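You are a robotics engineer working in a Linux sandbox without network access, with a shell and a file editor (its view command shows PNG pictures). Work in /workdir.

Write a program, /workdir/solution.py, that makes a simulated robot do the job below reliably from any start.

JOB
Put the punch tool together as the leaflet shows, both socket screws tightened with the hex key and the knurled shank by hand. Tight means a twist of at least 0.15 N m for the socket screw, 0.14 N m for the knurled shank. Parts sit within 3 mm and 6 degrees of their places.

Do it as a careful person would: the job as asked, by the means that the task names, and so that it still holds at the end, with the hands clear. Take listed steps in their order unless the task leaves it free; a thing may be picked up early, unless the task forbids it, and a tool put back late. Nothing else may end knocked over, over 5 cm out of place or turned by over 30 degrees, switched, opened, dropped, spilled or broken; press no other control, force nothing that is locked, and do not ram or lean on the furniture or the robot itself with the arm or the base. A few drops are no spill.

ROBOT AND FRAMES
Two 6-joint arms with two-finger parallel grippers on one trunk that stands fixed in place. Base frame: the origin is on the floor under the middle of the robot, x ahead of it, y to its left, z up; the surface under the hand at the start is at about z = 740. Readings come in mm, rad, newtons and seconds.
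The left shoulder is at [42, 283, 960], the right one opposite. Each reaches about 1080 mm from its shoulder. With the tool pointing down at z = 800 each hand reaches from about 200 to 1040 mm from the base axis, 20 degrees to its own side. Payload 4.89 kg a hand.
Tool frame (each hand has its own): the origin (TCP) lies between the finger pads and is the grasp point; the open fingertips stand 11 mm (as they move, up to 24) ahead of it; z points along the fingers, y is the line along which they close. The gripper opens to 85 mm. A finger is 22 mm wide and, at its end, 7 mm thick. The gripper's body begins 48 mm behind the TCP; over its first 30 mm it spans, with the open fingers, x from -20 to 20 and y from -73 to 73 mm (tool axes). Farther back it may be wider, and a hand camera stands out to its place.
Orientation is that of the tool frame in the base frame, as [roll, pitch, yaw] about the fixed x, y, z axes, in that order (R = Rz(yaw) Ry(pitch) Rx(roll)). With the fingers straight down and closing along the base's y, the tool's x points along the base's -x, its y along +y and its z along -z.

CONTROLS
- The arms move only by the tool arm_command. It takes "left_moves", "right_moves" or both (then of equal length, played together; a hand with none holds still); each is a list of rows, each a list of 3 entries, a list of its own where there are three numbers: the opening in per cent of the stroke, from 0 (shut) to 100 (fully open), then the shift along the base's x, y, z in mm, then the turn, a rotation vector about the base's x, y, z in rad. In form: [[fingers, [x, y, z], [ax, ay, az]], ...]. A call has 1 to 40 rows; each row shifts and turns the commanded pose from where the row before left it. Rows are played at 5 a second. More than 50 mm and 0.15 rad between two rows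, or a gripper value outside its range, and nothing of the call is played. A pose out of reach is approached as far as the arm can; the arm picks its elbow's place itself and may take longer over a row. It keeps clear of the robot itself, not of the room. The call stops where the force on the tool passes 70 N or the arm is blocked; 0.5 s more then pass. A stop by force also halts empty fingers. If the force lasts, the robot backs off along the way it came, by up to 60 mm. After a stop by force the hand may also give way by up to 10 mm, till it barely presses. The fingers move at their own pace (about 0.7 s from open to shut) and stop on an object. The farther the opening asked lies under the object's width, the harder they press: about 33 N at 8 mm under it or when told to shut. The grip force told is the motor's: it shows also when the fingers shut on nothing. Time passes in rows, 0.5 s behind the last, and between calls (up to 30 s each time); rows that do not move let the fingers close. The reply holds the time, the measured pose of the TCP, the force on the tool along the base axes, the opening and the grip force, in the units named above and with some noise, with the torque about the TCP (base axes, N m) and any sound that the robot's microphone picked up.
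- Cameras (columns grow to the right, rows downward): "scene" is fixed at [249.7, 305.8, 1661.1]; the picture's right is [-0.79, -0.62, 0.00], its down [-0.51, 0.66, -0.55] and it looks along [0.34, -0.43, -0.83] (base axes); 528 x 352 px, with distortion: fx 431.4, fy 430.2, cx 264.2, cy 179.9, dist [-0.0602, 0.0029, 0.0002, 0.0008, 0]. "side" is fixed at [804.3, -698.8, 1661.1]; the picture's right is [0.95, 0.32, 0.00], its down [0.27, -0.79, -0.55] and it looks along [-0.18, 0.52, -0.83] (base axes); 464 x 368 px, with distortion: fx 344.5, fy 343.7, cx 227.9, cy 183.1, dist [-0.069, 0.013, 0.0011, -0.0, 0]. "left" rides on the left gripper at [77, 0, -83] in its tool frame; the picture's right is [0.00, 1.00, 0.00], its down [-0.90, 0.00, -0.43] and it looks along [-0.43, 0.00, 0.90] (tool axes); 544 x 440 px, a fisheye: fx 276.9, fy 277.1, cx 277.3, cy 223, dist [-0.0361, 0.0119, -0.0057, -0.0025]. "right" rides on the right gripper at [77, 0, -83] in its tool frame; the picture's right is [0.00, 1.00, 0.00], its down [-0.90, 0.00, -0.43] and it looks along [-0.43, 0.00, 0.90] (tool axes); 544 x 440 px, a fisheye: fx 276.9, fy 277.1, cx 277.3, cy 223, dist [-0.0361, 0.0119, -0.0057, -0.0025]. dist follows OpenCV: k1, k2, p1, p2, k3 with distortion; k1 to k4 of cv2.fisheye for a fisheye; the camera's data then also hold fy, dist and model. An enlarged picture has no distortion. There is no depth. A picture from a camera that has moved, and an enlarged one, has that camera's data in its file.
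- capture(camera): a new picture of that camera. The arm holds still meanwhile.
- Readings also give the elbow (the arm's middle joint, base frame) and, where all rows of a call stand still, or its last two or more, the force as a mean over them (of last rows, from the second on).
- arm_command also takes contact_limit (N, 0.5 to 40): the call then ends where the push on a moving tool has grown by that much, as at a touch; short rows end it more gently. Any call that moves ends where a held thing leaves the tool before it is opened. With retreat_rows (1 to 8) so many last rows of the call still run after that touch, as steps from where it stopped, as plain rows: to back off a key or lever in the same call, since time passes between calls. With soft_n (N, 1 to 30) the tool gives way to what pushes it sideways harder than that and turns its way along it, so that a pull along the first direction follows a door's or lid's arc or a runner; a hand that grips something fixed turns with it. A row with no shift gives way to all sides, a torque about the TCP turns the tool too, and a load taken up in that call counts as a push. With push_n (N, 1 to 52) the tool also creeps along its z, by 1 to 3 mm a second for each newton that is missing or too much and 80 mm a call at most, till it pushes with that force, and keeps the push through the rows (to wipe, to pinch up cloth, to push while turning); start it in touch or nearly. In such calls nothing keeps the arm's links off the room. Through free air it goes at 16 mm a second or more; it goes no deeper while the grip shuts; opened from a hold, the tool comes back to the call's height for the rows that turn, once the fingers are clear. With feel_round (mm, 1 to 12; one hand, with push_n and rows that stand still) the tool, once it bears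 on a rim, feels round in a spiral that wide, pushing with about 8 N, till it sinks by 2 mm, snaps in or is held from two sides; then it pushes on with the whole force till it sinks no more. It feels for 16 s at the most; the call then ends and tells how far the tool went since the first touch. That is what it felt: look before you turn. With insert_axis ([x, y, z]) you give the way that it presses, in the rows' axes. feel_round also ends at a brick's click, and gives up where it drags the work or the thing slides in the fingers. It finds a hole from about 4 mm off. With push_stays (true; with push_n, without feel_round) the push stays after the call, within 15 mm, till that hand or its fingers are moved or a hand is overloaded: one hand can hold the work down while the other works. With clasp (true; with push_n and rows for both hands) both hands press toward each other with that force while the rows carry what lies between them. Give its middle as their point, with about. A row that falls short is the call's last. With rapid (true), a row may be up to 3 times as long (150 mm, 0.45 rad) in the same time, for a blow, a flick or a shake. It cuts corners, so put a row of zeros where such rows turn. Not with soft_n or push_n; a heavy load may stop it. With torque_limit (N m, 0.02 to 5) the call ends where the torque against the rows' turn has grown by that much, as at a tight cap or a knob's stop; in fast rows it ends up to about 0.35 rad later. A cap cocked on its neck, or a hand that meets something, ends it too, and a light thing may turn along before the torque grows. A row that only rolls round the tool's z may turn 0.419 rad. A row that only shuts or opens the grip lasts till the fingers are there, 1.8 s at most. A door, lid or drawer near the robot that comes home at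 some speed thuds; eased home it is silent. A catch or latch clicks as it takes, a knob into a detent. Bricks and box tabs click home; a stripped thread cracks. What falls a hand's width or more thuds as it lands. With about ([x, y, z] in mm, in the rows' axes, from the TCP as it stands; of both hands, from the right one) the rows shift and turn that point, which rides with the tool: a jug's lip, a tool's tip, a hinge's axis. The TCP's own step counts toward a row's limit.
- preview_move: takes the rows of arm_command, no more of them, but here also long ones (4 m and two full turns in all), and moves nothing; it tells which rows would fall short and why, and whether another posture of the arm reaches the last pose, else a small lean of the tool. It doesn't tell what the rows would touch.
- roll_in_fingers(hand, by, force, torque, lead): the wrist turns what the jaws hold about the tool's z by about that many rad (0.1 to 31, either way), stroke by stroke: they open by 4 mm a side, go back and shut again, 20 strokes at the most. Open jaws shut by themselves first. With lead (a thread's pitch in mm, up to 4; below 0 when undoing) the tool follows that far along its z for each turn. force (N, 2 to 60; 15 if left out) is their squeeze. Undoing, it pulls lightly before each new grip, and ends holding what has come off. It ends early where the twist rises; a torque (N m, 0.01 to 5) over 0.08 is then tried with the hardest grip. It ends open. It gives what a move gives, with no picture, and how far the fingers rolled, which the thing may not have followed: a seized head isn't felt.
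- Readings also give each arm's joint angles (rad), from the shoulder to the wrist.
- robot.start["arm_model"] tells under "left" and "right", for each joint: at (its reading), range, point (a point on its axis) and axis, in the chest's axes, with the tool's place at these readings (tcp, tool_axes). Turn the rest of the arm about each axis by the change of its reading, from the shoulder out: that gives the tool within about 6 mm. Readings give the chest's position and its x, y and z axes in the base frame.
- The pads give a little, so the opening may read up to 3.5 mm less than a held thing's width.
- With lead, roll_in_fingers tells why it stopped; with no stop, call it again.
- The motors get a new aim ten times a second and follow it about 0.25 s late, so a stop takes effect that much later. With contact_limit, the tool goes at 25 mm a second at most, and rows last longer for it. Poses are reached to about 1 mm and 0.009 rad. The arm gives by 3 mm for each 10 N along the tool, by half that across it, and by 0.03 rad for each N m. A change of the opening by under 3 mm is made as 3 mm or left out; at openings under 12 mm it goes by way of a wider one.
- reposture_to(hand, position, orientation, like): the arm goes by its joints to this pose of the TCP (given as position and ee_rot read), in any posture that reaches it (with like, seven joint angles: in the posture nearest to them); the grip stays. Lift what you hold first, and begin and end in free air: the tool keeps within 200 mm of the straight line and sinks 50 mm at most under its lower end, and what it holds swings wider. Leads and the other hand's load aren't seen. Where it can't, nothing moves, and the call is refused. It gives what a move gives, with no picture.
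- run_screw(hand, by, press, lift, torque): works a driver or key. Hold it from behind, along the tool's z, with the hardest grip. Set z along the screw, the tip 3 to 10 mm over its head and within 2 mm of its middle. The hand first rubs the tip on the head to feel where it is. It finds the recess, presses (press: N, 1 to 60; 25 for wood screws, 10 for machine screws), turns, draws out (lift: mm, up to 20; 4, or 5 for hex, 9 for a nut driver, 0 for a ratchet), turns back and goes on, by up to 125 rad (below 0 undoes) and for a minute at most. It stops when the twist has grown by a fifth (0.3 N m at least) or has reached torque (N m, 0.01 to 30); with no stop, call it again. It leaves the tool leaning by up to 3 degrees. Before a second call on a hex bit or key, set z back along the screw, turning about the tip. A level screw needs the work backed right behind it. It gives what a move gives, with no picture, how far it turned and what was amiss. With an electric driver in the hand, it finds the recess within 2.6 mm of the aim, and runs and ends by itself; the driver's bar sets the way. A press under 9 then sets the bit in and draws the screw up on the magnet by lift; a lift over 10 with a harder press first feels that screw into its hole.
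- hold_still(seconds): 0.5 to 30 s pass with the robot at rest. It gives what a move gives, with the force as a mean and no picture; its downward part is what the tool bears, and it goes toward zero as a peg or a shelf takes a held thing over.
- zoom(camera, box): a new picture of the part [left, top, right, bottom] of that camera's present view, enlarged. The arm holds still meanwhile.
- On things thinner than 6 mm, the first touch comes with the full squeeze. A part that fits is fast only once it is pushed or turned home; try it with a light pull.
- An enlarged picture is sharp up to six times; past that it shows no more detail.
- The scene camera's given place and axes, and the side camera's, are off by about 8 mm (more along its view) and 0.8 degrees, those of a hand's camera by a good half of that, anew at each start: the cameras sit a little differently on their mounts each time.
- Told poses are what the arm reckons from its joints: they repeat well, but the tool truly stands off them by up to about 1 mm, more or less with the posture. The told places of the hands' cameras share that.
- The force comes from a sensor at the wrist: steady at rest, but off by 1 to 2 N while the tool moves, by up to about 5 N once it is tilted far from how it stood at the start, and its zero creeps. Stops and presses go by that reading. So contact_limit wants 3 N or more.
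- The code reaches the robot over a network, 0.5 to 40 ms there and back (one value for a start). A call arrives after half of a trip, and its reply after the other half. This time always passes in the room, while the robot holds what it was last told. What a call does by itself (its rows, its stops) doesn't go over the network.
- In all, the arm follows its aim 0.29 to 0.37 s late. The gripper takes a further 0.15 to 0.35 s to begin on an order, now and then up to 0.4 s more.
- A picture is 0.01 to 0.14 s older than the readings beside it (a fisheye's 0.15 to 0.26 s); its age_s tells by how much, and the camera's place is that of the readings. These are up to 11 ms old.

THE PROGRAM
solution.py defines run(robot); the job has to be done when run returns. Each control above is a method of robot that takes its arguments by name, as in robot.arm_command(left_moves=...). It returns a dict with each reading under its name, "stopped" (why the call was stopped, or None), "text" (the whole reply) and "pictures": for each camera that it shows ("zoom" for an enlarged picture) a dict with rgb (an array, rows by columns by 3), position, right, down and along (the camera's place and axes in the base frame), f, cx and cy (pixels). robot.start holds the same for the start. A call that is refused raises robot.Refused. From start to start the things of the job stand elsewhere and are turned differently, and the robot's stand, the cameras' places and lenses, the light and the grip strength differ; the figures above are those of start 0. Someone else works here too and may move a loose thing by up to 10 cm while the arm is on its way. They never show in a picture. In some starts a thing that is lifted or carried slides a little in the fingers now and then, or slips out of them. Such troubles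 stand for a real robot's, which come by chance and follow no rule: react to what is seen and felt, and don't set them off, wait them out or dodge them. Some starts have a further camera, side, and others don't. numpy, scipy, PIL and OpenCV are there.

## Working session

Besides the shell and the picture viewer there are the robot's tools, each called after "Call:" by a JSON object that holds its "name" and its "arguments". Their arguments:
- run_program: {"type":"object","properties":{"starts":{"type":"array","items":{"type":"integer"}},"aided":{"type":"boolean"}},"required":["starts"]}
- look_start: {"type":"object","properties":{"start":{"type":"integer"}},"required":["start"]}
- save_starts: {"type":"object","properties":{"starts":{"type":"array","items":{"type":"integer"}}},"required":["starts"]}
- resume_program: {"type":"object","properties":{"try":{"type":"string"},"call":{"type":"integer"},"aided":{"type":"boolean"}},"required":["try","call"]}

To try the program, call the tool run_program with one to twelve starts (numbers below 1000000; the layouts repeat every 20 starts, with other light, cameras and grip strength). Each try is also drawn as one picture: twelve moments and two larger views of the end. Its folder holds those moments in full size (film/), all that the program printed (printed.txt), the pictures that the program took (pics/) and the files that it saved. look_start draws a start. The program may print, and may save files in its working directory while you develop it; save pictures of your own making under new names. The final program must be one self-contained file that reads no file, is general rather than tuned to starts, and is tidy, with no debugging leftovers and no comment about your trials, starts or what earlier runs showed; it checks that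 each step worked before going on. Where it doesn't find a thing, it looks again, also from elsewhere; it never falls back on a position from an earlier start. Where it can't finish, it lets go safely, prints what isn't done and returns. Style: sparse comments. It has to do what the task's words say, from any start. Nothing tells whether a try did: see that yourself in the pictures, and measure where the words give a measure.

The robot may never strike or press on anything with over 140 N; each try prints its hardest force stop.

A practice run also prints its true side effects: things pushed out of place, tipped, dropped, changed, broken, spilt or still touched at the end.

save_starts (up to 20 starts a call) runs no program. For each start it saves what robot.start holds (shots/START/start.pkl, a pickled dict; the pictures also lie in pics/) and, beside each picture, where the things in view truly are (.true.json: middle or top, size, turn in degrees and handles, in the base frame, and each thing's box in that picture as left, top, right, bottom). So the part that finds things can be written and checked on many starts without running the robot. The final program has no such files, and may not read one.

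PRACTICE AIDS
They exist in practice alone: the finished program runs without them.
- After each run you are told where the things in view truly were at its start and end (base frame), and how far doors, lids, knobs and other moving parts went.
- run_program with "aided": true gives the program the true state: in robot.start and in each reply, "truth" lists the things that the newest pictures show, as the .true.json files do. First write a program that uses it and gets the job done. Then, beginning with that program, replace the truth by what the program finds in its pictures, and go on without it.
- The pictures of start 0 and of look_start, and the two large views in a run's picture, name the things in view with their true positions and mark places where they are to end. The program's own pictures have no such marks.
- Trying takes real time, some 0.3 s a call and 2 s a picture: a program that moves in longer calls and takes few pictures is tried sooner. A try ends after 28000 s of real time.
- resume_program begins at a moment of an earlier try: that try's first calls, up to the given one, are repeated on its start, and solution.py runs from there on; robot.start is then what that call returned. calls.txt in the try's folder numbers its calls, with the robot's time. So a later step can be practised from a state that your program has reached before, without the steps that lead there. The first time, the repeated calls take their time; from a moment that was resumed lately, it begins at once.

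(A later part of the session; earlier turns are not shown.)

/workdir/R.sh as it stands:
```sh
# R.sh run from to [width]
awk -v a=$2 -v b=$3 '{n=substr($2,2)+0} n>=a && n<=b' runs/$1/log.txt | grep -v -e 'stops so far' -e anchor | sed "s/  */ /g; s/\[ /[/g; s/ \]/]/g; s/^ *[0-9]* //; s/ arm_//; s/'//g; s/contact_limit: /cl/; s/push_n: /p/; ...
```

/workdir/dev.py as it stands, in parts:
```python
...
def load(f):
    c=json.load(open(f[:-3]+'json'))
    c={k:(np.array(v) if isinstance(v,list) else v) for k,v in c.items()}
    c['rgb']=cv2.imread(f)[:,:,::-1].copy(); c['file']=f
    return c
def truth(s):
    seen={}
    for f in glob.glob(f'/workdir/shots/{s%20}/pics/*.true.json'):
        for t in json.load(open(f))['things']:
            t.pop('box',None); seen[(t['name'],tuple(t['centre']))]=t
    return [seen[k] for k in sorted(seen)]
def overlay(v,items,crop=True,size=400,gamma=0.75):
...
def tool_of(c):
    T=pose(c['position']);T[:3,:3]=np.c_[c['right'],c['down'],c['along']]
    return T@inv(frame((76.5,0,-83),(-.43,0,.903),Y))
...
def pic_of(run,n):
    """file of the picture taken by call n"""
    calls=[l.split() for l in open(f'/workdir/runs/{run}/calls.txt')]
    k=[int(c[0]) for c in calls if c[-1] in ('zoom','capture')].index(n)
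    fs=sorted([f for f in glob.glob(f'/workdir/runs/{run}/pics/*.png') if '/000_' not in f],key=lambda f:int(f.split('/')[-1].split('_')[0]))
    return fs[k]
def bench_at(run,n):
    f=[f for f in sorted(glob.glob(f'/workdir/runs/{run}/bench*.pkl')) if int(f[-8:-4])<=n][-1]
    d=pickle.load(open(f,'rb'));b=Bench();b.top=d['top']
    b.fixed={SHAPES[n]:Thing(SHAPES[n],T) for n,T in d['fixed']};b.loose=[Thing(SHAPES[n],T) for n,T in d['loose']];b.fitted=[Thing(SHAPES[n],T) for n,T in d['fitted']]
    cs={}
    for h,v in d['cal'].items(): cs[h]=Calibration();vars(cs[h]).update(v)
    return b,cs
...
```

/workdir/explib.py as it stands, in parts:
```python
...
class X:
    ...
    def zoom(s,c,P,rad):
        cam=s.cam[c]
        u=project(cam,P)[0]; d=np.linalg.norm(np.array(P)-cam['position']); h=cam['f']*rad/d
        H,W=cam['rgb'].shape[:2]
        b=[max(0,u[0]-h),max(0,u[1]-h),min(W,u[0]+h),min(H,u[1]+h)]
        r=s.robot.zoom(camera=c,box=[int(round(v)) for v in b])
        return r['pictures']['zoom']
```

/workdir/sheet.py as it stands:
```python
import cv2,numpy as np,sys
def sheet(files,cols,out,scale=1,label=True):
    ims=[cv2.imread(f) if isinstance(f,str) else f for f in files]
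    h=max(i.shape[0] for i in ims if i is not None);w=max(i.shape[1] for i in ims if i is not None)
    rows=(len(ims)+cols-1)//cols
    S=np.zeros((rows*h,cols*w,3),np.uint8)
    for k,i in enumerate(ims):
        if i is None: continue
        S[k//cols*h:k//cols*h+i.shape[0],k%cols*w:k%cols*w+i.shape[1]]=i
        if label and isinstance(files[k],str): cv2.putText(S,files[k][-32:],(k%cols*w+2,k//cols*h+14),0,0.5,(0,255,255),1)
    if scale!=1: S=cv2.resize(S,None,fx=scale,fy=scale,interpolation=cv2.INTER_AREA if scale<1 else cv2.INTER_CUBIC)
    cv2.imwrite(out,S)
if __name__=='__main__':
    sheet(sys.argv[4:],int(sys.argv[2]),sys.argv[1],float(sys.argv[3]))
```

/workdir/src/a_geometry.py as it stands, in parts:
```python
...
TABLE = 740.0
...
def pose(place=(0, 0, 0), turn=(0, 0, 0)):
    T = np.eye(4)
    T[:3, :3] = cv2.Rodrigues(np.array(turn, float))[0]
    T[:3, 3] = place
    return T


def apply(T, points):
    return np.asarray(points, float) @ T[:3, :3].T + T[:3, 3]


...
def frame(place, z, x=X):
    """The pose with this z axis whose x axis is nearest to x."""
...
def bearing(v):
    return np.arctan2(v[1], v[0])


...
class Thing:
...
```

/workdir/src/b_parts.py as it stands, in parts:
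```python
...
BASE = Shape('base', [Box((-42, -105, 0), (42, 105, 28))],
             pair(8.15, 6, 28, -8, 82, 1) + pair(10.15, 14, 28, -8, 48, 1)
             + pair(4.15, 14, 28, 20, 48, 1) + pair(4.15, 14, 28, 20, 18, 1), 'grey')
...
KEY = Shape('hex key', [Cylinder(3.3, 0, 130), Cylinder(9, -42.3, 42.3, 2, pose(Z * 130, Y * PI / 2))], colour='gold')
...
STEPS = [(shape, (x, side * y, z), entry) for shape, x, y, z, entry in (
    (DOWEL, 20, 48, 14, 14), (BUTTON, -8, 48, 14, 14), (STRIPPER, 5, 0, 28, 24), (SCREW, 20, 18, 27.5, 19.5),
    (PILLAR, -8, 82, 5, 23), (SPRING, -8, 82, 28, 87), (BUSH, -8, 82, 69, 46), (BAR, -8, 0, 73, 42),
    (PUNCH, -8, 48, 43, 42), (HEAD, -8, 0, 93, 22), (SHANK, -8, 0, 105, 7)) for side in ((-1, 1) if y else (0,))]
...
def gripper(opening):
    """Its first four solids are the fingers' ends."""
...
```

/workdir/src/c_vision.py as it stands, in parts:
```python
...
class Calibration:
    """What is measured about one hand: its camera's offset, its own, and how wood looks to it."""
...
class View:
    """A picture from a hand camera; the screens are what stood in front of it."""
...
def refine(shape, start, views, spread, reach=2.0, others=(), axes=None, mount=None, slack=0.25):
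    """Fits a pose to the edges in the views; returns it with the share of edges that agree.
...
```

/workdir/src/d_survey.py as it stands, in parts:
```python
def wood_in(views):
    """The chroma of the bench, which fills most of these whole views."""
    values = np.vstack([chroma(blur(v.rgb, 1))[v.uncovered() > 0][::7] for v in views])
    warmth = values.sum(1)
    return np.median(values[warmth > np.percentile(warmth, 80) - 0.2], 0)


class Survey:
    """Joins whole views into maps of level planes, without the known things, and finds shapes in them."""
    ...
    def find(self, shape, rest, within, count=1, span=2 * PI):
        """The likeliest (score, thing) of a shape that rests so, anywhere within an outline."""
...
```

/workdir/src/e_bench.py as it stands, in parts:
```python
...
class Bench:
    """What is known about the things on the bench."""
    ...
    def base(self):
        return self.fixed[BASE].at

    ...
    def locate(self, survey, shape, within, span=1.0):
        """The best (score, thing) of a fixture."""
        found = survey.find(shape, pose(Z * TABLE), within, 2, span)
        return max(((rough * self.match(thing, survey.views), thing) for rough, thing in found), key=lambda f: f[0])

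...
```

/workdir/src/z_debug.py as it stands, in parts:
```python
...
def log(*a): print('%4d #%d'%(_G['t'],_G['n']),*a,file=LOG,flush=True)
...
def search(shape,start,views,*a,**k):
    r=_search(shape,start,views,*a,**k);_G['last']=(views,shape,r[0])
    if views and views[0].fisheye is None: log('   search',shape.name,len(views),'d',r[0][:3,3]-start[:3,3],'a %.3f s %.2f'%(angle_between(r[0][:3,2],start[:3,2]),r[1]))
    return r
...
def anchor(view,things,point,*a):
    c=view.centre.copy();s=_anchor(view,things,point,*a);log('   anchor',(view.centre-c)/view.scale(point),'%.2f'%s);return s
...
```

View /tmp/a.png

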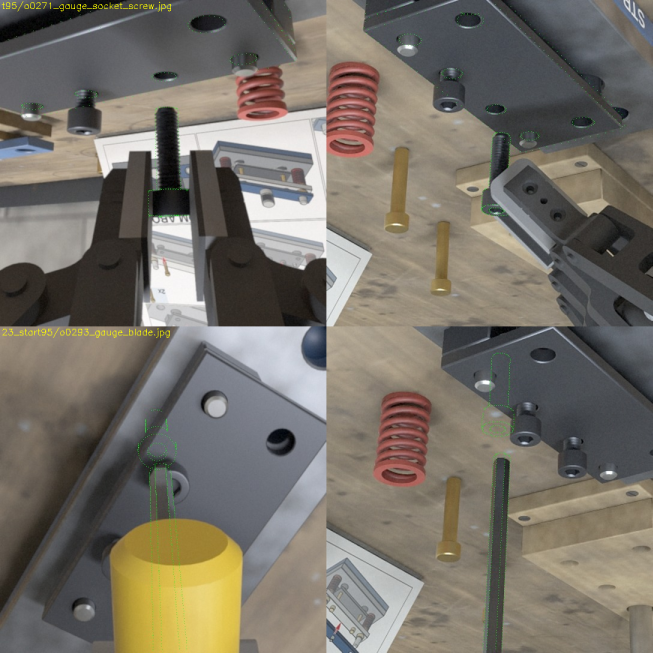

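```bash
cd /workdir && sh R.sh 023_start99 294 312 150; grep anchor runs/023_start99/log.txt | sed -n 15,34p | sed 's/  */ /g' | cut -d' ' -f3,5- | paste -sd'|'; python3 sheet.py /tmp/a.png 2 0.65 $(ls runs/023_start99/o*blade* | sed -n '1p;9p') $(ls runs/023_start94/o*blade* | sed -n '5p') $(ls runs/023_start96/o*blade* | sed -n '2p')
```

```text
#294 . l 9 {cl5} [567.6 342.9 883.9] F [0. -1.1 1.5] Tz 0.02 op 32.5 q-0.1 
#295 search hex key 1 d [0.9 -0. 0.3] a 0.005 s 0.69
#296 . l 1 [567.6 342.9 884.] F [-0.1 -0.6 1.7] Tz 0.01 op 17.1 q-0.1 
#297 . l 9 [567.1 342.8 934.3] F [-0.5 -0.8 0.5] Tz 0.00 op 17.1 q-0.1 
#297 pick left <hex key [569.4 341.5 753.5] z[-0.017 0.009 1.]> [567.2 342.6 883.6] z[0.017 -0.009 -1.] 18 14 = True
#298 . l 15 [627.7 -67.6 943.1] F [-0.3 -0.7 1.3] Tz 0.01 op 17.1 q-0.0 
#299 . l 15 [627.4 -67.9 943.2] F [-0.2 -0.4 0.1] Tz 0.00 op 17.1 q2.8 
#301 search hex key 2 d [-0.3 6.3 1.2] a 0.028 s 0.58
#301 search blade 2 d [0.1 0.1 -0.2] a 0.001 s 0.54
#301 gauge <hex key [-4.9 -4.2 129.3] z[0.011 0.027 -1.]>
#302 . l 5 [629.5 -70.5 933.5] F [-0.1 -1.5 0.8] Tz 0.00 op 17.1 q2.8 
#303 . l 40 {p4} [630.9 -68.1 932.5] F [-1.6 0. 4.5] Tz 0.01 op 17.1 q-2.8 
#304 . l 2 [630.8 -68.2 939.1] F [0.4 -0.4 0.5] Tz 0.00 op 17.1 q-2.8 
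#304 stroke left <socket screw [627.3 -67.4 767.5] z[0. 0. 1.]> = False
#305 . l 24 [629.5 -71.9 942.5] F [-0.4 -0.8 0.5] Tz -0.01 op 17.1 q2.8 
#307 search hex key 2 d [-0.6 0.3 0.2] a 0.003 s 0.59
#307 search blade 2 d [0. -0.1 -0.4] a 0.002 s 0.55
#307 gauge <hex key [-5.4 -3.9 129.5] z[0.012 0.027 -1.]>
#308 . l 4 [629.8 -70.4 933.7] F [0.9 -1.5 0.7] Tz 0.00 op 17.1 q2.8 
#309 . l 40 {p4} [629.8 -67.9 932.5] F [-0.2 -0.6 1.6] Tz 0.00 op 17.1 q-2.8 
#310 . l 2 [630.6 -67.8 939.6] F [-0.1 -1.3 0.] Tz 0.01 op 17.1 q-2.8 
#310 stroke left <socket screw [627.3 -67.4 767.5] z[0. 0. 1.]> = False
#311 . l 24 [631.1 -70.2 941.3] F [-0.4 -1. 0.1] Tz 0.00 op 17.1 q2.8 
#279 [0.7 0.8] 0.47|#279 [-1.4 -0.8] 0.41|#301 [ 0.8 -1.7] 0.46|#301 [-1.4 -0.8] 0.37|#307 [ 0.3 -1.7] 0.44|#307 [-1.7 -1.2] 0.38|#313 [ 0.4 -1.7] 0.42|#313 [-1.7 -1.2] 0.38|#319 [ 0.5 -1.7] 0.45|#319 [-1.7 -1.3] 0.38|#325 [-0.2 -1.4] 0.46|#325 [-1.4 -0.8] 0.38|#331 [-0.1 -1.4] 0.46|#331 [-1.7 -1.3] 0.38|#334 [ 0.3 -1.7] 0.45|#334 [-1.3 -0.7] 0.38|#340 [ 0.3 -1.7] 0.44|#340 [-1.7 -0.8] 0.37|#346 [-0.1 -1.4] 0.46|#346 [-1.7 -1.3] 0.38
```

View /tmp/a.png

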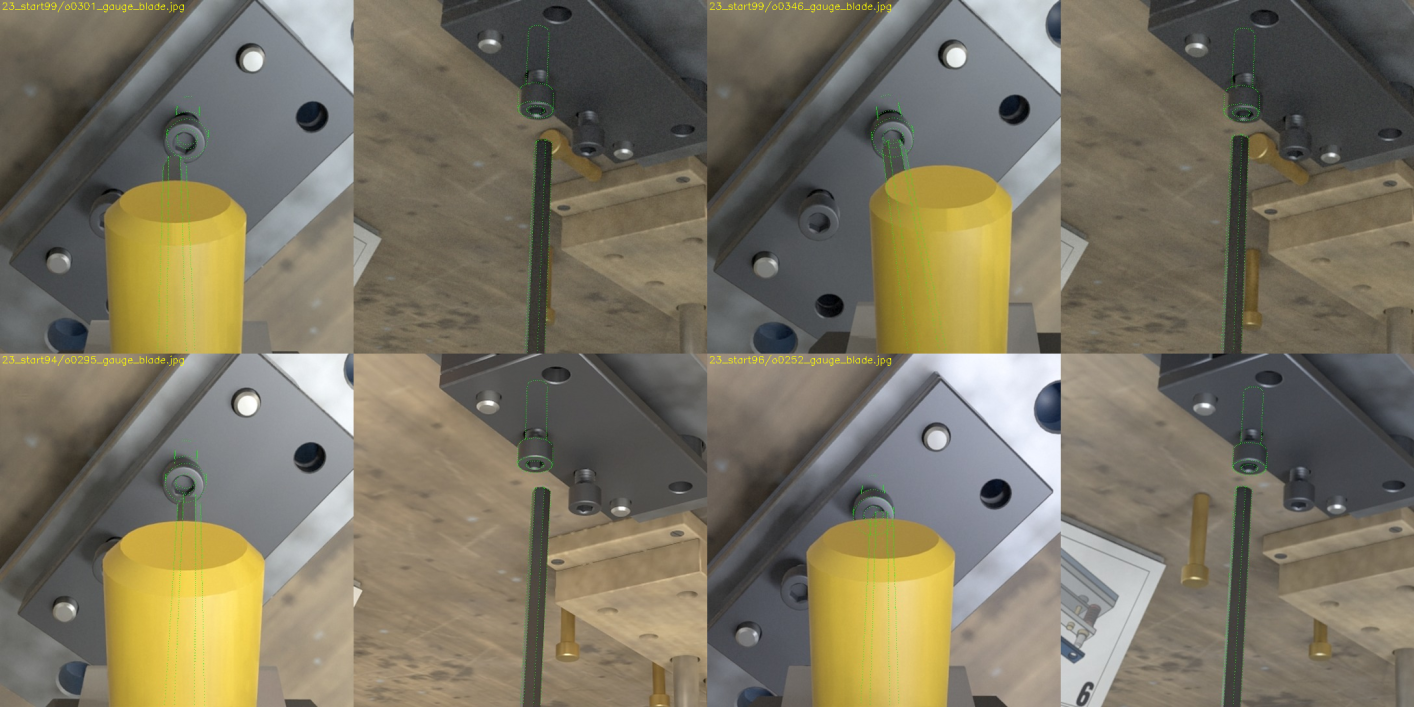

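```bash
cd /workdir && cat > t18.py <<'E'
# offset of the screw head from its nominal place in the stroke gauges
from dev import *
import re
def vec(s): return np.array(s.split(),float)
def stroke_cases(run):
    out=[]
    for l in open(f'runs/{run}/log.txt'):
        m=re.search(r'#(\d+) gauge <hex key \[(.*?)\] z\[(.*?)\]',l)
        if m: g=int(m[1]),frame(vec(m[2]),vec(m[3]))
        if "'push_n'" in l and ' 40 ' in l: p=vec(re.search(r'\[(.*?)\]',l)[1])
        m=re.search(r'stroke left <socket screw \[(.*?)\]',l)
        if m: out.append((*g,vec(m[1]),p))
    return out
def views_at(run,n,cs):
    vs=[]
    for k in (n-1,n):
        c=load(pic_of(run,k));side='left' if k==n-1 else 'right'
        vs.append(View(c,cs[side],[Thing(gripper(17 if k==n-1 else 85),pose(cs[side].bias)@tool_of(c))]))
    vs[1].screens+=vs[0].screens
    return vs
if __name__=='__main__':
  for run in sys.argv[1:]:
    b,cs=bench_at(run,999);o=[];prev=None
    print(run,'bias',cs['left'].bias,cs['right'].bias,'base',b.base[:3,3],'%.4f'%bearing(b.base[:3,0]))
    for n,hold,sc,p in stroke_cases(run)[:14]:
        b.fitted=[Thing(s,b.base@pose(pl)) for s,pl,_ in STEPS[:7]]
        screw=min(b.fitted[5:],key=lambda t:norm(t.at[:2,3]-sc[:2]))
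        if screw is b.fitted[6]: b.fitted[5].at[2,3]=760
        screw.at[2,3]=prev[2] if prev is not None and norm(prev[:2]-sc[:2])<5 else 767.5
        prev=sc;vs=views_at(run,n,cs);load_=Thing(KEY,vs[0].screens[0].at@hold);mouth=apply(screw.at,35*Z)
        marks=[b.fixed[BASE]]+[t for t in b.fitted if t is not screw]
        for v in vs: anchor(v,marks,mouth,[load_,screw])
        at,s=search(*screw,vs,[.8,.8,.8,.003,.003,.01],marks+[load_],slack=.1)
        d=at[:3,3]-screw.at[:3,3]
        o.append('%s(%.1f,%.1f,%.1f)%.2f'%('+' if mouth[2]-(p[2]-norm(hold[:3,3]))>3.5 else 'X',*d,s))
    print(' ',*o)
E
python3 t18.py 023_start99 023_start94 023_start93 023_start96 023_start82
```

```text
023_start99 bias [ 0.72 -0.5  -0.26] [-0.72  0.5  -0.15] base [607.33 -49.37 740.  ] -0.0018
  X(-0.2,1.4,-0.1)0.49 X(-0.3,1.5,0.2)0.49 X(-0.4,1.5,0.2)0.48 X(-0.6,1.2,0.3)0.50 X(-0.4,0.9,0.1)0.48 X(-0.3,1.3,-0.1)0.49 X(-0.5,1.3,-0.2)0.49 +(-0.5,1.1,0.3)0.48 X(-0.8,1.3,-0.5)0.48 +(-0.3,1.2,-0.9)0.49 X(-0.8,1.2,-0.5)0.49 X(-0.5,1.0,-0.6)0.49 +(-0.4,0.6,-0.3)0.47 X(-0.5,1.4,-1.1)0.48
023_start94 bias [ 0.9  -0.13 -0.7 ] [-0.9   0.13  0.02] base [607.15 -99.4  740.  ] -0.0012
  +(0.6,0.8,-0.3)0.48 +(0.5,1.0,-0.6)0.48 +(0.6,0.9,-0.2)0.45 X(0.3,1.1,-0.9)0.48 X(0.6,0.8,-0.7)0.43 X(0.6,0.7,-1.1)0.46 X(0.6,0.8,-1.2)0.43 +(0.7,0.8,-1.5)0.46 X(0.5,0.8,-0.0)0.45 X(0.3,1.0,-0.1)0.47 X(0.3,0.8,-0.1)0.46 +(0.4,0.7,-0.4)0.46 X(0.3,0.9,-0.4)0.40 X(0.2,0.8,-0.7)0.43
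023_start93 bias [1.26 0.96 0.34] [-1.26 -0.96  0.08] base [657.68   0.75 740.  ] -0.0057
  +(-0.0,1.5,-0.9)0.50 +(-0.1,1.3,-1.9)0.49 +(-0.1,1.3,-0.2)0.49 +(-0.1,1.3,0.3)0.49 +(-0.1,1.3,-0.4)0.48 X(-0.1,1.3,-0.8)0.46 X(-0.0,1.3,-1.2)0.45 +(-0.1,1.5,-1.7)0.47 +(-0.0,1.0,-0.5)0.46 +(-0.1,1.4,-0.9)0.48 +(-0.1,1.2,-0.8)0.49 +(-0.2,1.1,-1.0)0.49 +(-0.1,1.5,-0.7)0.50 X(0.1,1.4,-0.6)0.48
023_start96 bias [ 0.29  0.72 -0.52] [-0.29 -0.72  0.12] base [607.62 -50.91 740.  ] -0.0007
  +(-0.1,-0.1,-0.7)0.57 +(-0.2,-0.4,-0.5)0.55 +(-0.1,-0.3,-0.5)0.56 +(-0.1,-0.1,-0.4)0.54 +(0.1,0.1,-0.8)0.50 +(-0.1,-0.2,-0.4)0.54 +(-0.2,-0.0,-0.5)0.52 +(-0.2,0.1,-0.7)0.52 +(0.4,0.6,-1.1)0.52 +(0.5,1.0,-0.7)0.50 +(0.5,1.0,-0.6)0.50 +(0.3,0.6,-0.7)0.49 +(0.4,0.9,-1.2)0.49 +(0.3,0.8,-1.2)0.47
023_start82 bias [-0.08  0.78 -0.57] [ 0.08 -0.78 -0.89] base [ 608.41 -151.59  740.  ] -0.0015
  +(0.8,0.8,0.5)0.53 +(1.0,0.9,-0.5)0.53 +(0.9,0.9,-0.5)0.51 +(0.8,0.8,-0.3)0.51 +(0.7,0.3,0.2)0.52 +(0.6,0.5,-0.4)0.51 +(0.6,0.5,-0.2)0.50 +(0.5,0.4,-0.4)0.51 +(0.5,0.5,-1.3)0.54 +(0.6,0.6,0.5)0.52 +(0.8,0.6,-0.3)0.55 +(0.7,0.7,-0.5)0.53 +(0.6,0.6,-0.2)0.51 +(0.7,0.7,-0.3)0.51
```

```bash
cd /workdir && cat > anchors.py <<'E'
import sys,re,glob,numpy as np,collections
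np.set_printoptions(precision=2,suppress=True)
A=[];D=collections.defaultdict(list)
vec=lambda s:np.array(s.split(),float)
for d in sorted(sum([glob.glob(f'runs/{a}*') for a in sys.argv[1:]],[])):
    if d.endswith('023_start95'): continue
    an=[]
    for l in open(d+'/log.txt'):
        m=re.search(r'anchor \[(.*?)\] (\S+)',l)
        if m: an.append([*vec(m[1]),float(m[2])])
        m=re.search(r'gauge <(.*?) \[(.*?)\] z\[(.*?)\]',l)
        if m:
            p,z=vec(m[2]),vec(m[3]);D[m[1]].append([np.hypot(*an[-2][:2]),an[-2][2],np.hypot(*an[-1][:2]),an[-1][2]])
            if z[2]<-.99 and m[1] in('dowel pin','die button','guide bush','die spring','socket screw','round punch'): A.append([an[-2][0],(p+z*(p[2]-18))[1],z[1]])
A=np.array(A);print(len(A),'sd anchor,y,roll',A.std(0),'corr',np.corrcoef(A.T)[0],'sd unanchored',(A[:,1]+A[:,0]).std())
for k,v in D.items():
    v=np.array(v);print(k,len(v),'own shift',np.percentile(v[:,0],[50,100]),'score',np.percentile(v[:,1],[0,50]),'obs shift',np.percentile(v[:,2],[50,100]),'score',np.percentile(v[:,3],[0,50]))
E
python3 anchors.py 022 023; sh R.sh 023_start99 183 209 170 | grep -v search; grep -v '^.\{8,10\} *\. ' runs/023_start98/log.txt | cut -c1-160
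```

```text
143 sd anchor,y,roll [0.85 1.2  0.02] corr [ 1.   -0.51  0.09] sd unanchored 1.0557656121682775
dowel pin 36 own shift [0.81 1.52] score [0.53 0.59] obs shift [1.03 3.83] score [0.14 0.54]
die button 37 own shift [0.28 1.92] score [0.45 0.53] obs shift [1.3  2.47] score [0.29 0.5 ]
stripper plate 22 own shift [1.87 2.52] score [0.29 0.45] obs shift [0.8  3.58] score [0.12 0.41]
socket screw 61 own shift [0.8 1.7] score [0.42 0.52] obs shift [0.81 3.54] score [0.1  0.45]
hex key 384 own shift [1.4 2.2] score [0.34 0.47] obs shift [1.28 3.07] score [0.11 0.38]
guide pillar 20 own shift [0.68 2.21] score [0.41 0.5 ] obs shift [1.22 3.22] score [0.15 0.43]
die spring 20 own shift [0.72 1.77] score [0.31 0.45] obs shift [1.3  2.55] score [0.15 0.45]
guide bush 20 own shift [1.1  2.14] score [0.37 0.47] obs shift [1.46 2.6 ] score [0.19 0.43]
punch bar 14 own shift [2.35 3.98] score [0.34 0.41] obs shift [1.33 2.52] score [0.38 0.42]
round punch 22 own shift [1.72 3.09] score [0.3  0.48] obs shift [1.87 2.69] score [0.21 0.4 ]
head plate 10 own shift [2.01 4.82] score [0.28 0.37] obs shift [1.77 2.62] score [0.35 0.42]
knurled shank 9 own shift [1.3 2.2] score [0.3  0.34] obs shift [1.98 2.47] score [0.3  0.36]
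#183 . l 4 [612.4 -53.3 819.7] F [-0.1 0.8 1.] Tz -0.01 op 64.7 q2.1 
#183 insert left [612.3 -49.4 768.] z[0. 0. 1.] 24 = -0.92
#183 fit = None
#183 >fit <socket screw [627.3 -67.4 767.5] z[0. 0. 1.]> 19.50
#184 . l 12 [625.3 86.6 846.5] F [0.8 -0.4 0.8] Tz 0.00 op 85.1 q1.1 
#186 . l 18 [625.7 108.7 846.6] F [0.8 -0.4 1.2] Tz -0.01 op 85.1 q-0.5 
#187 examine <socket screw [623.3 94.9 742.5] z[0.796 0.2 0.571]> 0.51
#187 plan_grasp left <socket screw [623.3 94.9 742.5] z[0.796 0.2 0.571]> = None
#187 >drag left <socket screw [623.3 94.9 742.5] z[0.796 0.2 0.571]>
#188 . l 12 [651.1 100.9 806.6] F [0.5 0.1 1.4] Tz 0.01 op 0.0 q-1.3 
#189 . l 5 {cl4} [651. 100.8 790.6] F [0.5 0.8 1.9] Tz 0.01 op 0.0 q-1.3 st 5 : the force on the tool changed by as much as was asked; the commanded pose now li
#190 . l 19 {p7} [625.7 100.5 777.5] F [0.1 -0.2 1.3] Tz 0.01 op 0.0 q-1.3 
#191 . l 5 [625.5 100.8 818.] F [0.5 0. 0.6] Tz -0.01 op 0.0 q-1.3 
#191 drag = None
#191 >look_again 0
#192 . l 1 [625.5 101. 826.3] F [-0.4 -0.4 0.8] Tz -0.01 op 0.0 q-1.3 
#193 . l 10 [622.2 71.9 900.1] F [-0.1 0. 1.3] Tz -0.01 op 85.1 q-1.7 
#195 . l 16 [659.9 78.5 900.3] F [-0.2 0.1 2.2] Tz 0.00 op 85.1 q-0.4 
#197 . l 17 [659.8 117.6 900.] F [0.2 0. 0.9] Tz -0.01 op 85.1 q1.0 
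#199 . l 16 [622.1 123.4 900.1] F [0.2 -0.4 1.] Tz 0.00 op 85.1 q2.4 
#200 spotted <socket screw [601.4 101.8 738.5] z[0.624 0.769 0.137]> missing []
#200 look_again = None
#201 . l 10 [612.8 99.6 829.8] F [-0.2 0. 2.] Tz 0.00 op 85.1 q1.9 
#203 . l 18 [597.1 115.4 829.5] F [0.3 -0.3 1.] Tz 0.01 op 85.1 q0.3 
#204 examine <socket screw [601.9 101.5 741.] z[0.615 0.769 0.173]> 0.43
#204 examine <dowel pin [602.6 102.7 742.6] z[0.644 0.76 -0.082]> 0.42
#204 plan_grasp left <socket screw [601.9 101.5 741.] z[0.615 0.769 0.173]> = None
#204 >drag left <socket screw [601.9 101.5 741.] z[0.615 0.769 0.173]>
#205 . l 10 [621.7 125.4 805.2] F [0.3 -1.9 4.6] Tz 0.00 op 5.9 q-0.3 st 9 : the force on the tool passed its limit at 70 N (the readings are from after the 
#206 . l 6 [621.2 125.6 791.1] F [-0.1 -0.6 1.2] Tz -0.01 op 0.0 q-0.3 
#207 . l 5 {cl4} [621.9 125.5 776.5] F [0.4 -0.5 2.] Tz -0.01 op 0.0 q-0.3 st 5 : the force on the tool changed by as much as was asked; the commanded pose now li
#208 . l 19 {p7} [622.1 100.5 772.1] F [1.3 0.9 6.8] Tz -0.02 op 0.0 q-0.2 
#209 . l 5 [621.5 100.7 810.6] F [1. -0.9 1.1] Tz -0.01 op 0.0 q-0.2 
#209 drag = None
#209 >look_again 0
   4 #4 >park right
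   8 #5 park = None
  25 #13 !calibrate the base does not show clearly
  25 #13 >park left
  30 #14 park = None
  64 #38 >park right
  70 #39 park = None
  87 #47 !calibrate the base does not show clearly
  87 #47 >park left
  92 #48 park = None
  92 #48 >park right
  92 #48 park = None
```

```bash
cd /workdir && for d in runs/02[23]*; do echo -n "${d#*start}:"; grep anchor $d/log.txt | awk 'NR%2==0 && $NF<0.27' | wc -l; done | paste -sd' '; grep "'cal'" -l /dev/null; python3 - <<'E'
from dev import *
for r in sorted(glob.glob('runs/023*')):
    try: b,cs=bench_at(r[5:],999)
    except Exception: continue
    print(r[-2:],*[np.r_[c.mount[:3],c.mount[3:]*1000].round(1) for c in cs.values()])
E
ls runs/023_start98/pics | grep png | head -14 | paste -sd' '; python3 sheet.py /tmp/a.png 4 0.62 $(ls runs/023_start98/pics/*.png | grep -v 000_ | sed -n '1,4p')
```

```text
60:0 61:0 62:0 64:0 65:0 67:0 68:0 69:0 70:0 79:0 80:4 82:0 88:0 92:0 93:49 94:0 95:82 96:0 98:0 99:0
80 [ 6.3 -0.8  1.3  0.7  2.   2.3] [ 3.1 -3.8  6.1  7.8  1.3  3.7]
82 [-4.3 -0.2  2.  -1.8 10.8  4.5] [-1.5  3.1 -5.6  2.3 -4.8 -1.8]
88 [-0.4 -5.  -1.4 -1.4 -0.8  1.8] [-2.3  2.8 -0.6 -0.4  3.3 -8. ]
92 [-2.3  1.2 -4.3 -6.6  2.7  1.9] [-5.2  3.5  0.7 -4.7 -0.8 -9.2]
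93 [-2.  -4.9 -5.2  3.8  2.2 -2.8] [-5.   0.6  7.6  0.  -1.5 -1.1]
94 [-0.1 -0.9 11.2  1.5  5.2 -1.4] [-5.6 -1.6  4.3 -3.9  2.  -5.9]
95 [-0.9 -6.9 -7.8 -5.2  4.8 11.3] [ 0.7 -1.  -4.8 -3.4  0.4 -5.3]
96 [-1.3  6.6 -1.  -3.1  5.   1. ] [ 6.  -3.5 -7.1  3.9  7.7 -3.4]
99 [ 2.3  1.5 -9.5 -7.7  0.6 -2.5] [-1.2  3.7  6.1 -2.7 -1.9 -6.9]
000_left.png 000_right.png 000_scene.png 000_side.png 002_left.png 004_right.png 008_zoom.png 011_zoom.png 013_zoom.png 016_zoom.png 020_right.png 023_right.png 025_right.png 028_right.png
```

View /tmp/a.png

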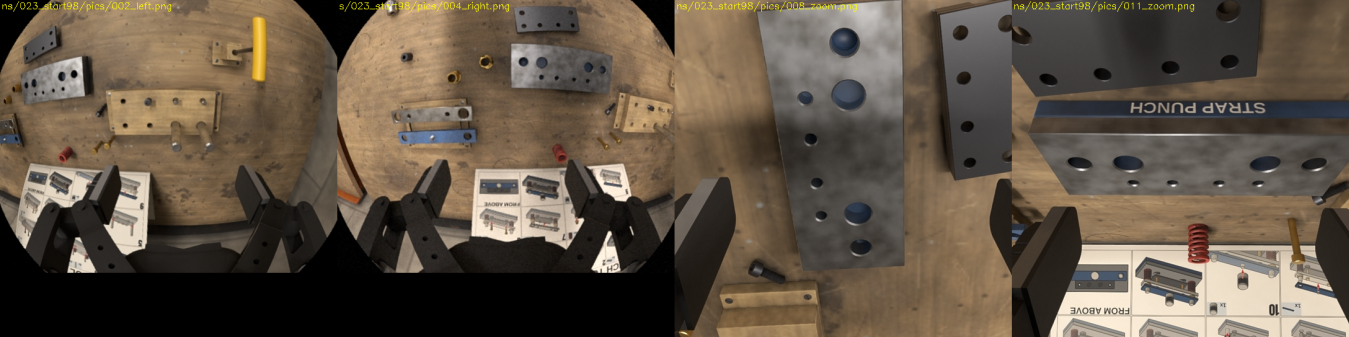

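```bash
cd /workdir && cat > t19.py <<'E'
# rough base finding and calibration from the first pictures of runs
from dev import *
def true_base(run):
    dw=[t['centre'] for t in truth(int(run.split('start')[1])) if t['name']=='dowel pin']
    return np.array([dw[0][0]-57,min(v[1] for v in dw)-290,740.])
if __name__=='__main__':
  for d in sorted(sum([glob.glob(f'runs/{a}*') for a in sys.argv[1:]],[])):
    run=d[5:];B=true_base(run);vs=[];t0=time.time()
    fs=sorted([f for f in glob.glob(d+'/pics/*.png') if '/000_' not in f],key=lambda f:int(f.split('/')[-1].split('_')[0]))
    for f in fs[:2]:
        c=load(f);v=View(c,Calibration(),[Thing(gripper(85),tool_of(c))]);v.calibration.wood=wood_in([v]);vs.append(v)
    b=Bench();sv=Survey(vs,3)
    o=['%.2f(%d,%d,%.2f)'%(r,*(t.at[:2,3]-B[:2]),bearing(t.at[:3,0])) for r,t in sv.find(BASE,pose(Z*TABLE),b.top,2,1.0)]
    s,t=b.locate(sv,BASE,b.top,1.0)
    print(run[-2:],o[0],o[1][:4],'-> %.2f(%d,%d,%.2f)'%(s,*(t.at[:2,3]-B[:2]),bearing(t.at[:3,0])),end=' | ')
E
python3 t19.py 021 022 023
```

```text
40 0.97(-5,-5,0.00) 0.62 -> 0.35(-5,-5,0.01) | 41 0.84(-2,-9,0.00) 0.58 -> 0.33(-3,-6,-0.00) | 42 1.03(4,-2,0.00) 0.54 -> 0.35(4,-3,-0.00) | 44 1.12(0,4,0.00) 0.63 -> 0.59(0,2,0.01) | 46 1.01(1,-5,0.00) 0.56 -> 0.63(0,-6,0.00) | 51 0.88(-2,-6,0.00) 0.62 -> 0.51(-4,-2,-0.01) | 57 1.09(-3,-4,0.00) 0.56 -> 0.61(-3,-2,-0.01) | 59 0.93(4,0,0.00) 0.61 -> 0.46(2,1,-0.01) | 60 1.03(-2,-2,0.00) 0.55 -> 0.60(-3,0,0.01) | 61 0.78(1,3,0.00) 0.63 -> 0.32(-1,3,0.01) | 62 0.97(1,-2,0.00) 0.60 -> 0.36(0,-1,0.00) | 64 0.99(3,-5,0.00) 0.66 -> 0.42(2,-3,0.01) | 65 0.75(-3,7,0.00) 0.56 -> 0.22(-3,5,-0.00) | 67 1.01(-5,0,0.00) 0.64 -> 0.63(-5,0,0.01) | 68 0.95(0,-8,0.00) 0.62 -> 0.63(0,-3,-0.00) | 69 0.87(1,-1,-0.07) 0.62 -> 0.31(1,1,-0.05) | 70 0.84(0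,-1,0.07) 0.57 -> 0.25(-2,-1,0.06) | 79 0.89(1,3,0.00) 0.60 -> 0.48(0,4,-0.00) | 80 0.83(7,-2,0.00) 0.57 -> 0.50(2,-5,0.01) | 82 0.98(1,-2,0.00) 0.56 -> 0.52(-1,-3,0.00) | 88 0.93(6,-2,0.00) 0.60 -> 0.55(3,0,-0.01) | 92 1.01(-5,4,0.00) 0.57 -> 0.59(-2,2,-0.01) | 93 0.92(5,-2,0.00) 0.65 -> 0.41(3,0,-0.01) | 94 0.84(1,8,0.00) 0.63 -> 0.35(-2,6,-0.00) | 95 1.09(3,-2,0.00) 0.54 -> 0.57(4,-1,-0.01) | 96 0.73(1,-6,0.07) 0.56 -> 0.16(0,-9,0.07) | 98 1.02(-9,-2,0.00) 0.63 -> 0.41(-8,-2,-0.00) | 99 0.98(-5,3,0.00) 0.60 -> 0.52(-5,3,-0.00) | 
```

```bash
cd /workdir && cat > t20.py <<'E'
from t19 import *
def zooms(run,k):
    fs=sorted(glob.glob(f'runs/{run}/pics/*zoom.png'),key=lambda f:int(f.split('/')[-1].split('_')[0]))[k:k+4]
    c=Calibration();return c,[View(load(f),c,[Thing(gripper(85),tool_of(load(f)))]) for f in fs]
if __name__=='__main__':
  run='023_start98';B=true_base(run)
  for k in (0,4):
   for d in ((-8,-2,0),(0,0,0)):
    c,vs=zooms(run,k)
    at,s=refine(BASE,pose(B+d),vs,[8,8,5,.002,.002,.03],7,mount=c.mount);print(at[:3,3]-B,s,c.mount[:3],c.mount[3:]*1000)
    if k==0 and d[0]: sheet([overlay(v,[(BASE,at)],False,340) for v in vs],4,'/tmp/a.png')
E
python3 t20.py
```

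```text
[-5.75 -2.4  -2.3 ] 0.24416849621922457 [ 0.95 -3.94  1.21] [-0.78 -6.53 -2.72]
[-0.26  1.77  0.1 ] 0.5742993127650485 [-4.22  2.64  0.23] [ 4.84 -6.56 -2.62]
[-5.69 -2.88 -2.01] 0.24404087724011633 [ 0.9  -3.62  0.98] [-0.01 -7.62 -0.7 ]
[-0.39  1.62  0.36] 0.5710449140682768 [-3.92  2.64  0.01] [ 4.37 -8.1  -1.16]
```

View /tmp/a.png

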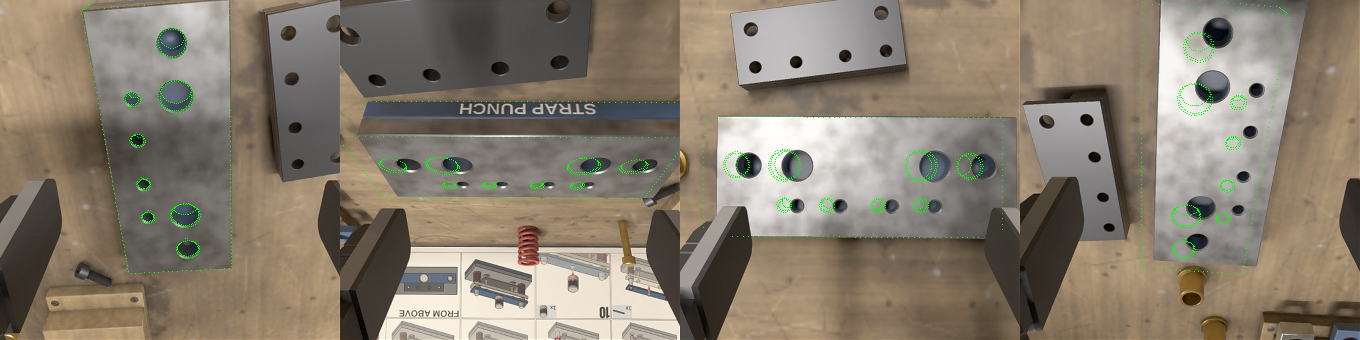

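```bash
cd /workdir && sh R.sh 023_start95 364 373 130 | grep -v search; sh R.sh 023_start96 551 560 130| grep -v search; sh R.sh 023_start93 204 217 130| grep -v search
```

```text
#364 gauge <hex key [-22.3 -23.1 126.5] z[0.184 0.191 -0.964]>
#365 . l 3 [520.9 238.3 929.1] F [-0.7 0.4 -0.2] Tz 0.01 op 17.3 q0.2 
#366 . l 12 {cl4} [521.5 238.5 886.1] F [-0.6 0.6 0.6] Tz -0.01 op 17.3 q0.2 st 12 : the force on the tool changed by as much as w
#367 . l 1 {cl8} [521.7 238.3 886.1] F [-0.7 0.4 1.4] Tz 0.00 op 17.3 q0.2 st 1 : the force on the tool changed by as much as was 
#368 . l 6 {p8} [521.4 238.8 886.1] F [-0.4 -0.2 6.2] Tz -0.03 op 17.3 q0.2 
#369 . l 6 {p14} [521. 238.6 886.1] F [0.3 0.2 13.4] Tz -0.01 op 17.3 q0.2 
#370 . l 6 {p16} [521.2 238.6 886.1] F [0. -0.1 16.] Tz 0.02 op 17.3 q0.2 
#371 . l 3 {p8, feel_round: 3} [523.8 239.1 885.] F [-4.6 2. 8.7] Tz -0.02 op 17.3 q0.2 
#371 TEXT the left tool went since the first touch: [2.7, 0.6, -1.2]
#372 . l 1 [522.9 238.8 885.6] F [-1.2 1.3 -1.1] Tz 0.00 op 17.3 q0.2 
#372 lower left [522.9 238.8 885.6] z[-0.183 0.192 -0.964] 0.00 = 1.49
#373 . l 1 [524.3 238.3 885.5] F [-1. 1.1 0.2] Tz 0.00 op 26.9 q0.2 
#551 gauge <head plate [-0.9 0. 18.] z[-0.008 -0.012 -1.]>
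#552 . r 4 [599.5 -52. 876.4] F [1. -0.1 -4.6] Tz 0.00 op 29.9 q-1.2 
#553 . r 7 {cl4} [599.7 -51.6 852.9] F [1. 0. -3.9] Tz 0.01 op 29.9 q-1.2 st 7 : the force on the tool changed by as much as was a
#554 . r 1 {cl8} [599.8 -51.6 852.9] F [0.1 -0.6 2.4] Tz 0.00 op 29.9 q-1.2 
#555 . r 6 {p8} [599.7 -51.6 852.9] F [1.6 0.4 6.7] Tz -0.02 op 29.9 q-1.2 
#556 . r 6 {p14} [599.7 -51.6 852.9] F [0.4 0.1 10.8] Tz -0.01 op 29.9 q-1.2 
#557 . r 6 {p16} [599.8 -51.6 852.9] F [0.2 -0.3 12.9] Tz -0.02 op 29.9 q-1.2 
#558 . r 3 {p8, feel_round: 3} [600.2 -49.5 852.9] F [-2.3 -2.8 2.7] Tz 0.24 op 29.9 q-1.2 
#558 TEXT the right tool went since the first touch: [0.5, 2.3, 0.0]
#559 . r 1 [601. -49.3 852.9] F [-0.5 -1.8 -4.] Tz -0.05 op 29.9 q-1.2 
#559 lower right [601. -49.3 852.9] z[0.007 0.005 -1.] 0.00 = 1.95
#560 . r 1 [600.9 -49.3 853.] F [0.9 -0.1 -2.] Tz -0.01 op 40.5 q-1.2 
#204 gauge <socket screw [0.7 -0.4 51.4] z[0.002 0.027 -1.]>
#205 . l 3 [677.8 -19.4 841.7] F [-0.3 0. -0.2] Tz 0.00 op 12.7 q-0.1 
#206 . l 7 {cl4} [677.7 -17.6 821.4] F [-3. 3.9 0.1] Tz -0.01 op 11.6 q-0.1 st 7 : the force on the tool changed by as much as was
#207 . l 2 {cl8} [677.7 -17.6 821.4] F [-3.1 4.3 1.] Tz -0.01 op 11.6 q-0.1 st 2 : the force on the tool changed by as much as was
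#208 . l 8 {p8} [677.7 -17.6 821.4] F [-2.5 3.7 8.2] Tz 0.00 op 11.6 q-0.1 
#209 . l 8 {p14} [677.6 -17.5 821.3] F [0.2 0.1 12.6] Tz 0.00 op 11.6 q-0.1 
#210 . l 6 {p16} [677.6 -17.5 821.3] F [-0.6 0.6 16.6] Tz -0.01 op 11.6 q-0.1 
#211 . l 3 {p8, feel_round: 3} [676.8 -17. 821.] F [-0.2 -0.2 0.6] Tz -0.02 op 11.6 q-0.1 st 3 : it sank and bears again, or is he
#211 TEXT the left tool went since the first touch: [-0.9, 0.7, -0.2]
#212 . l 1 [676.8 -17. 821.] F [0.1 -0.4 0.] Tz -0.02 op 11.6 q-0.1 
#212 lower left [676.8 -17. 821.] z[0.038 0.01 -0.999] 0.00 = 2.19
#213 . l 1 [676.7 -17. 821.] F [-0.2 -0.5 0.2] Tz -0.02 op 21.6 q-0.1 
#214 . l 4 [676.5 -17. 851.1] F [-0.2 -0.4 0.] Tz -0.02 op 21.6 q-0.1 
#214 insert left [677.6 -17.4 767.5] z[0. 0. 1.] 19.50 = 2.19
#215 . l 10 [677. -16.9 836.5] F [-0.4 -0.1 0.] Tz 0.01 op 0.0 q0.4 
#216 . l 1 [677. -16.9 836.6] F [-0.2 0. 0.2] Tz 0.00 op 0.0 q0.4 
#217 . l 4 {cl5} [677.9 -17.4 825.7] F [-0.3 -0.2 1.8] Tz 0.00 op 0.0 q0.4 st 4 : the force on the tool changed by as much as was 
```

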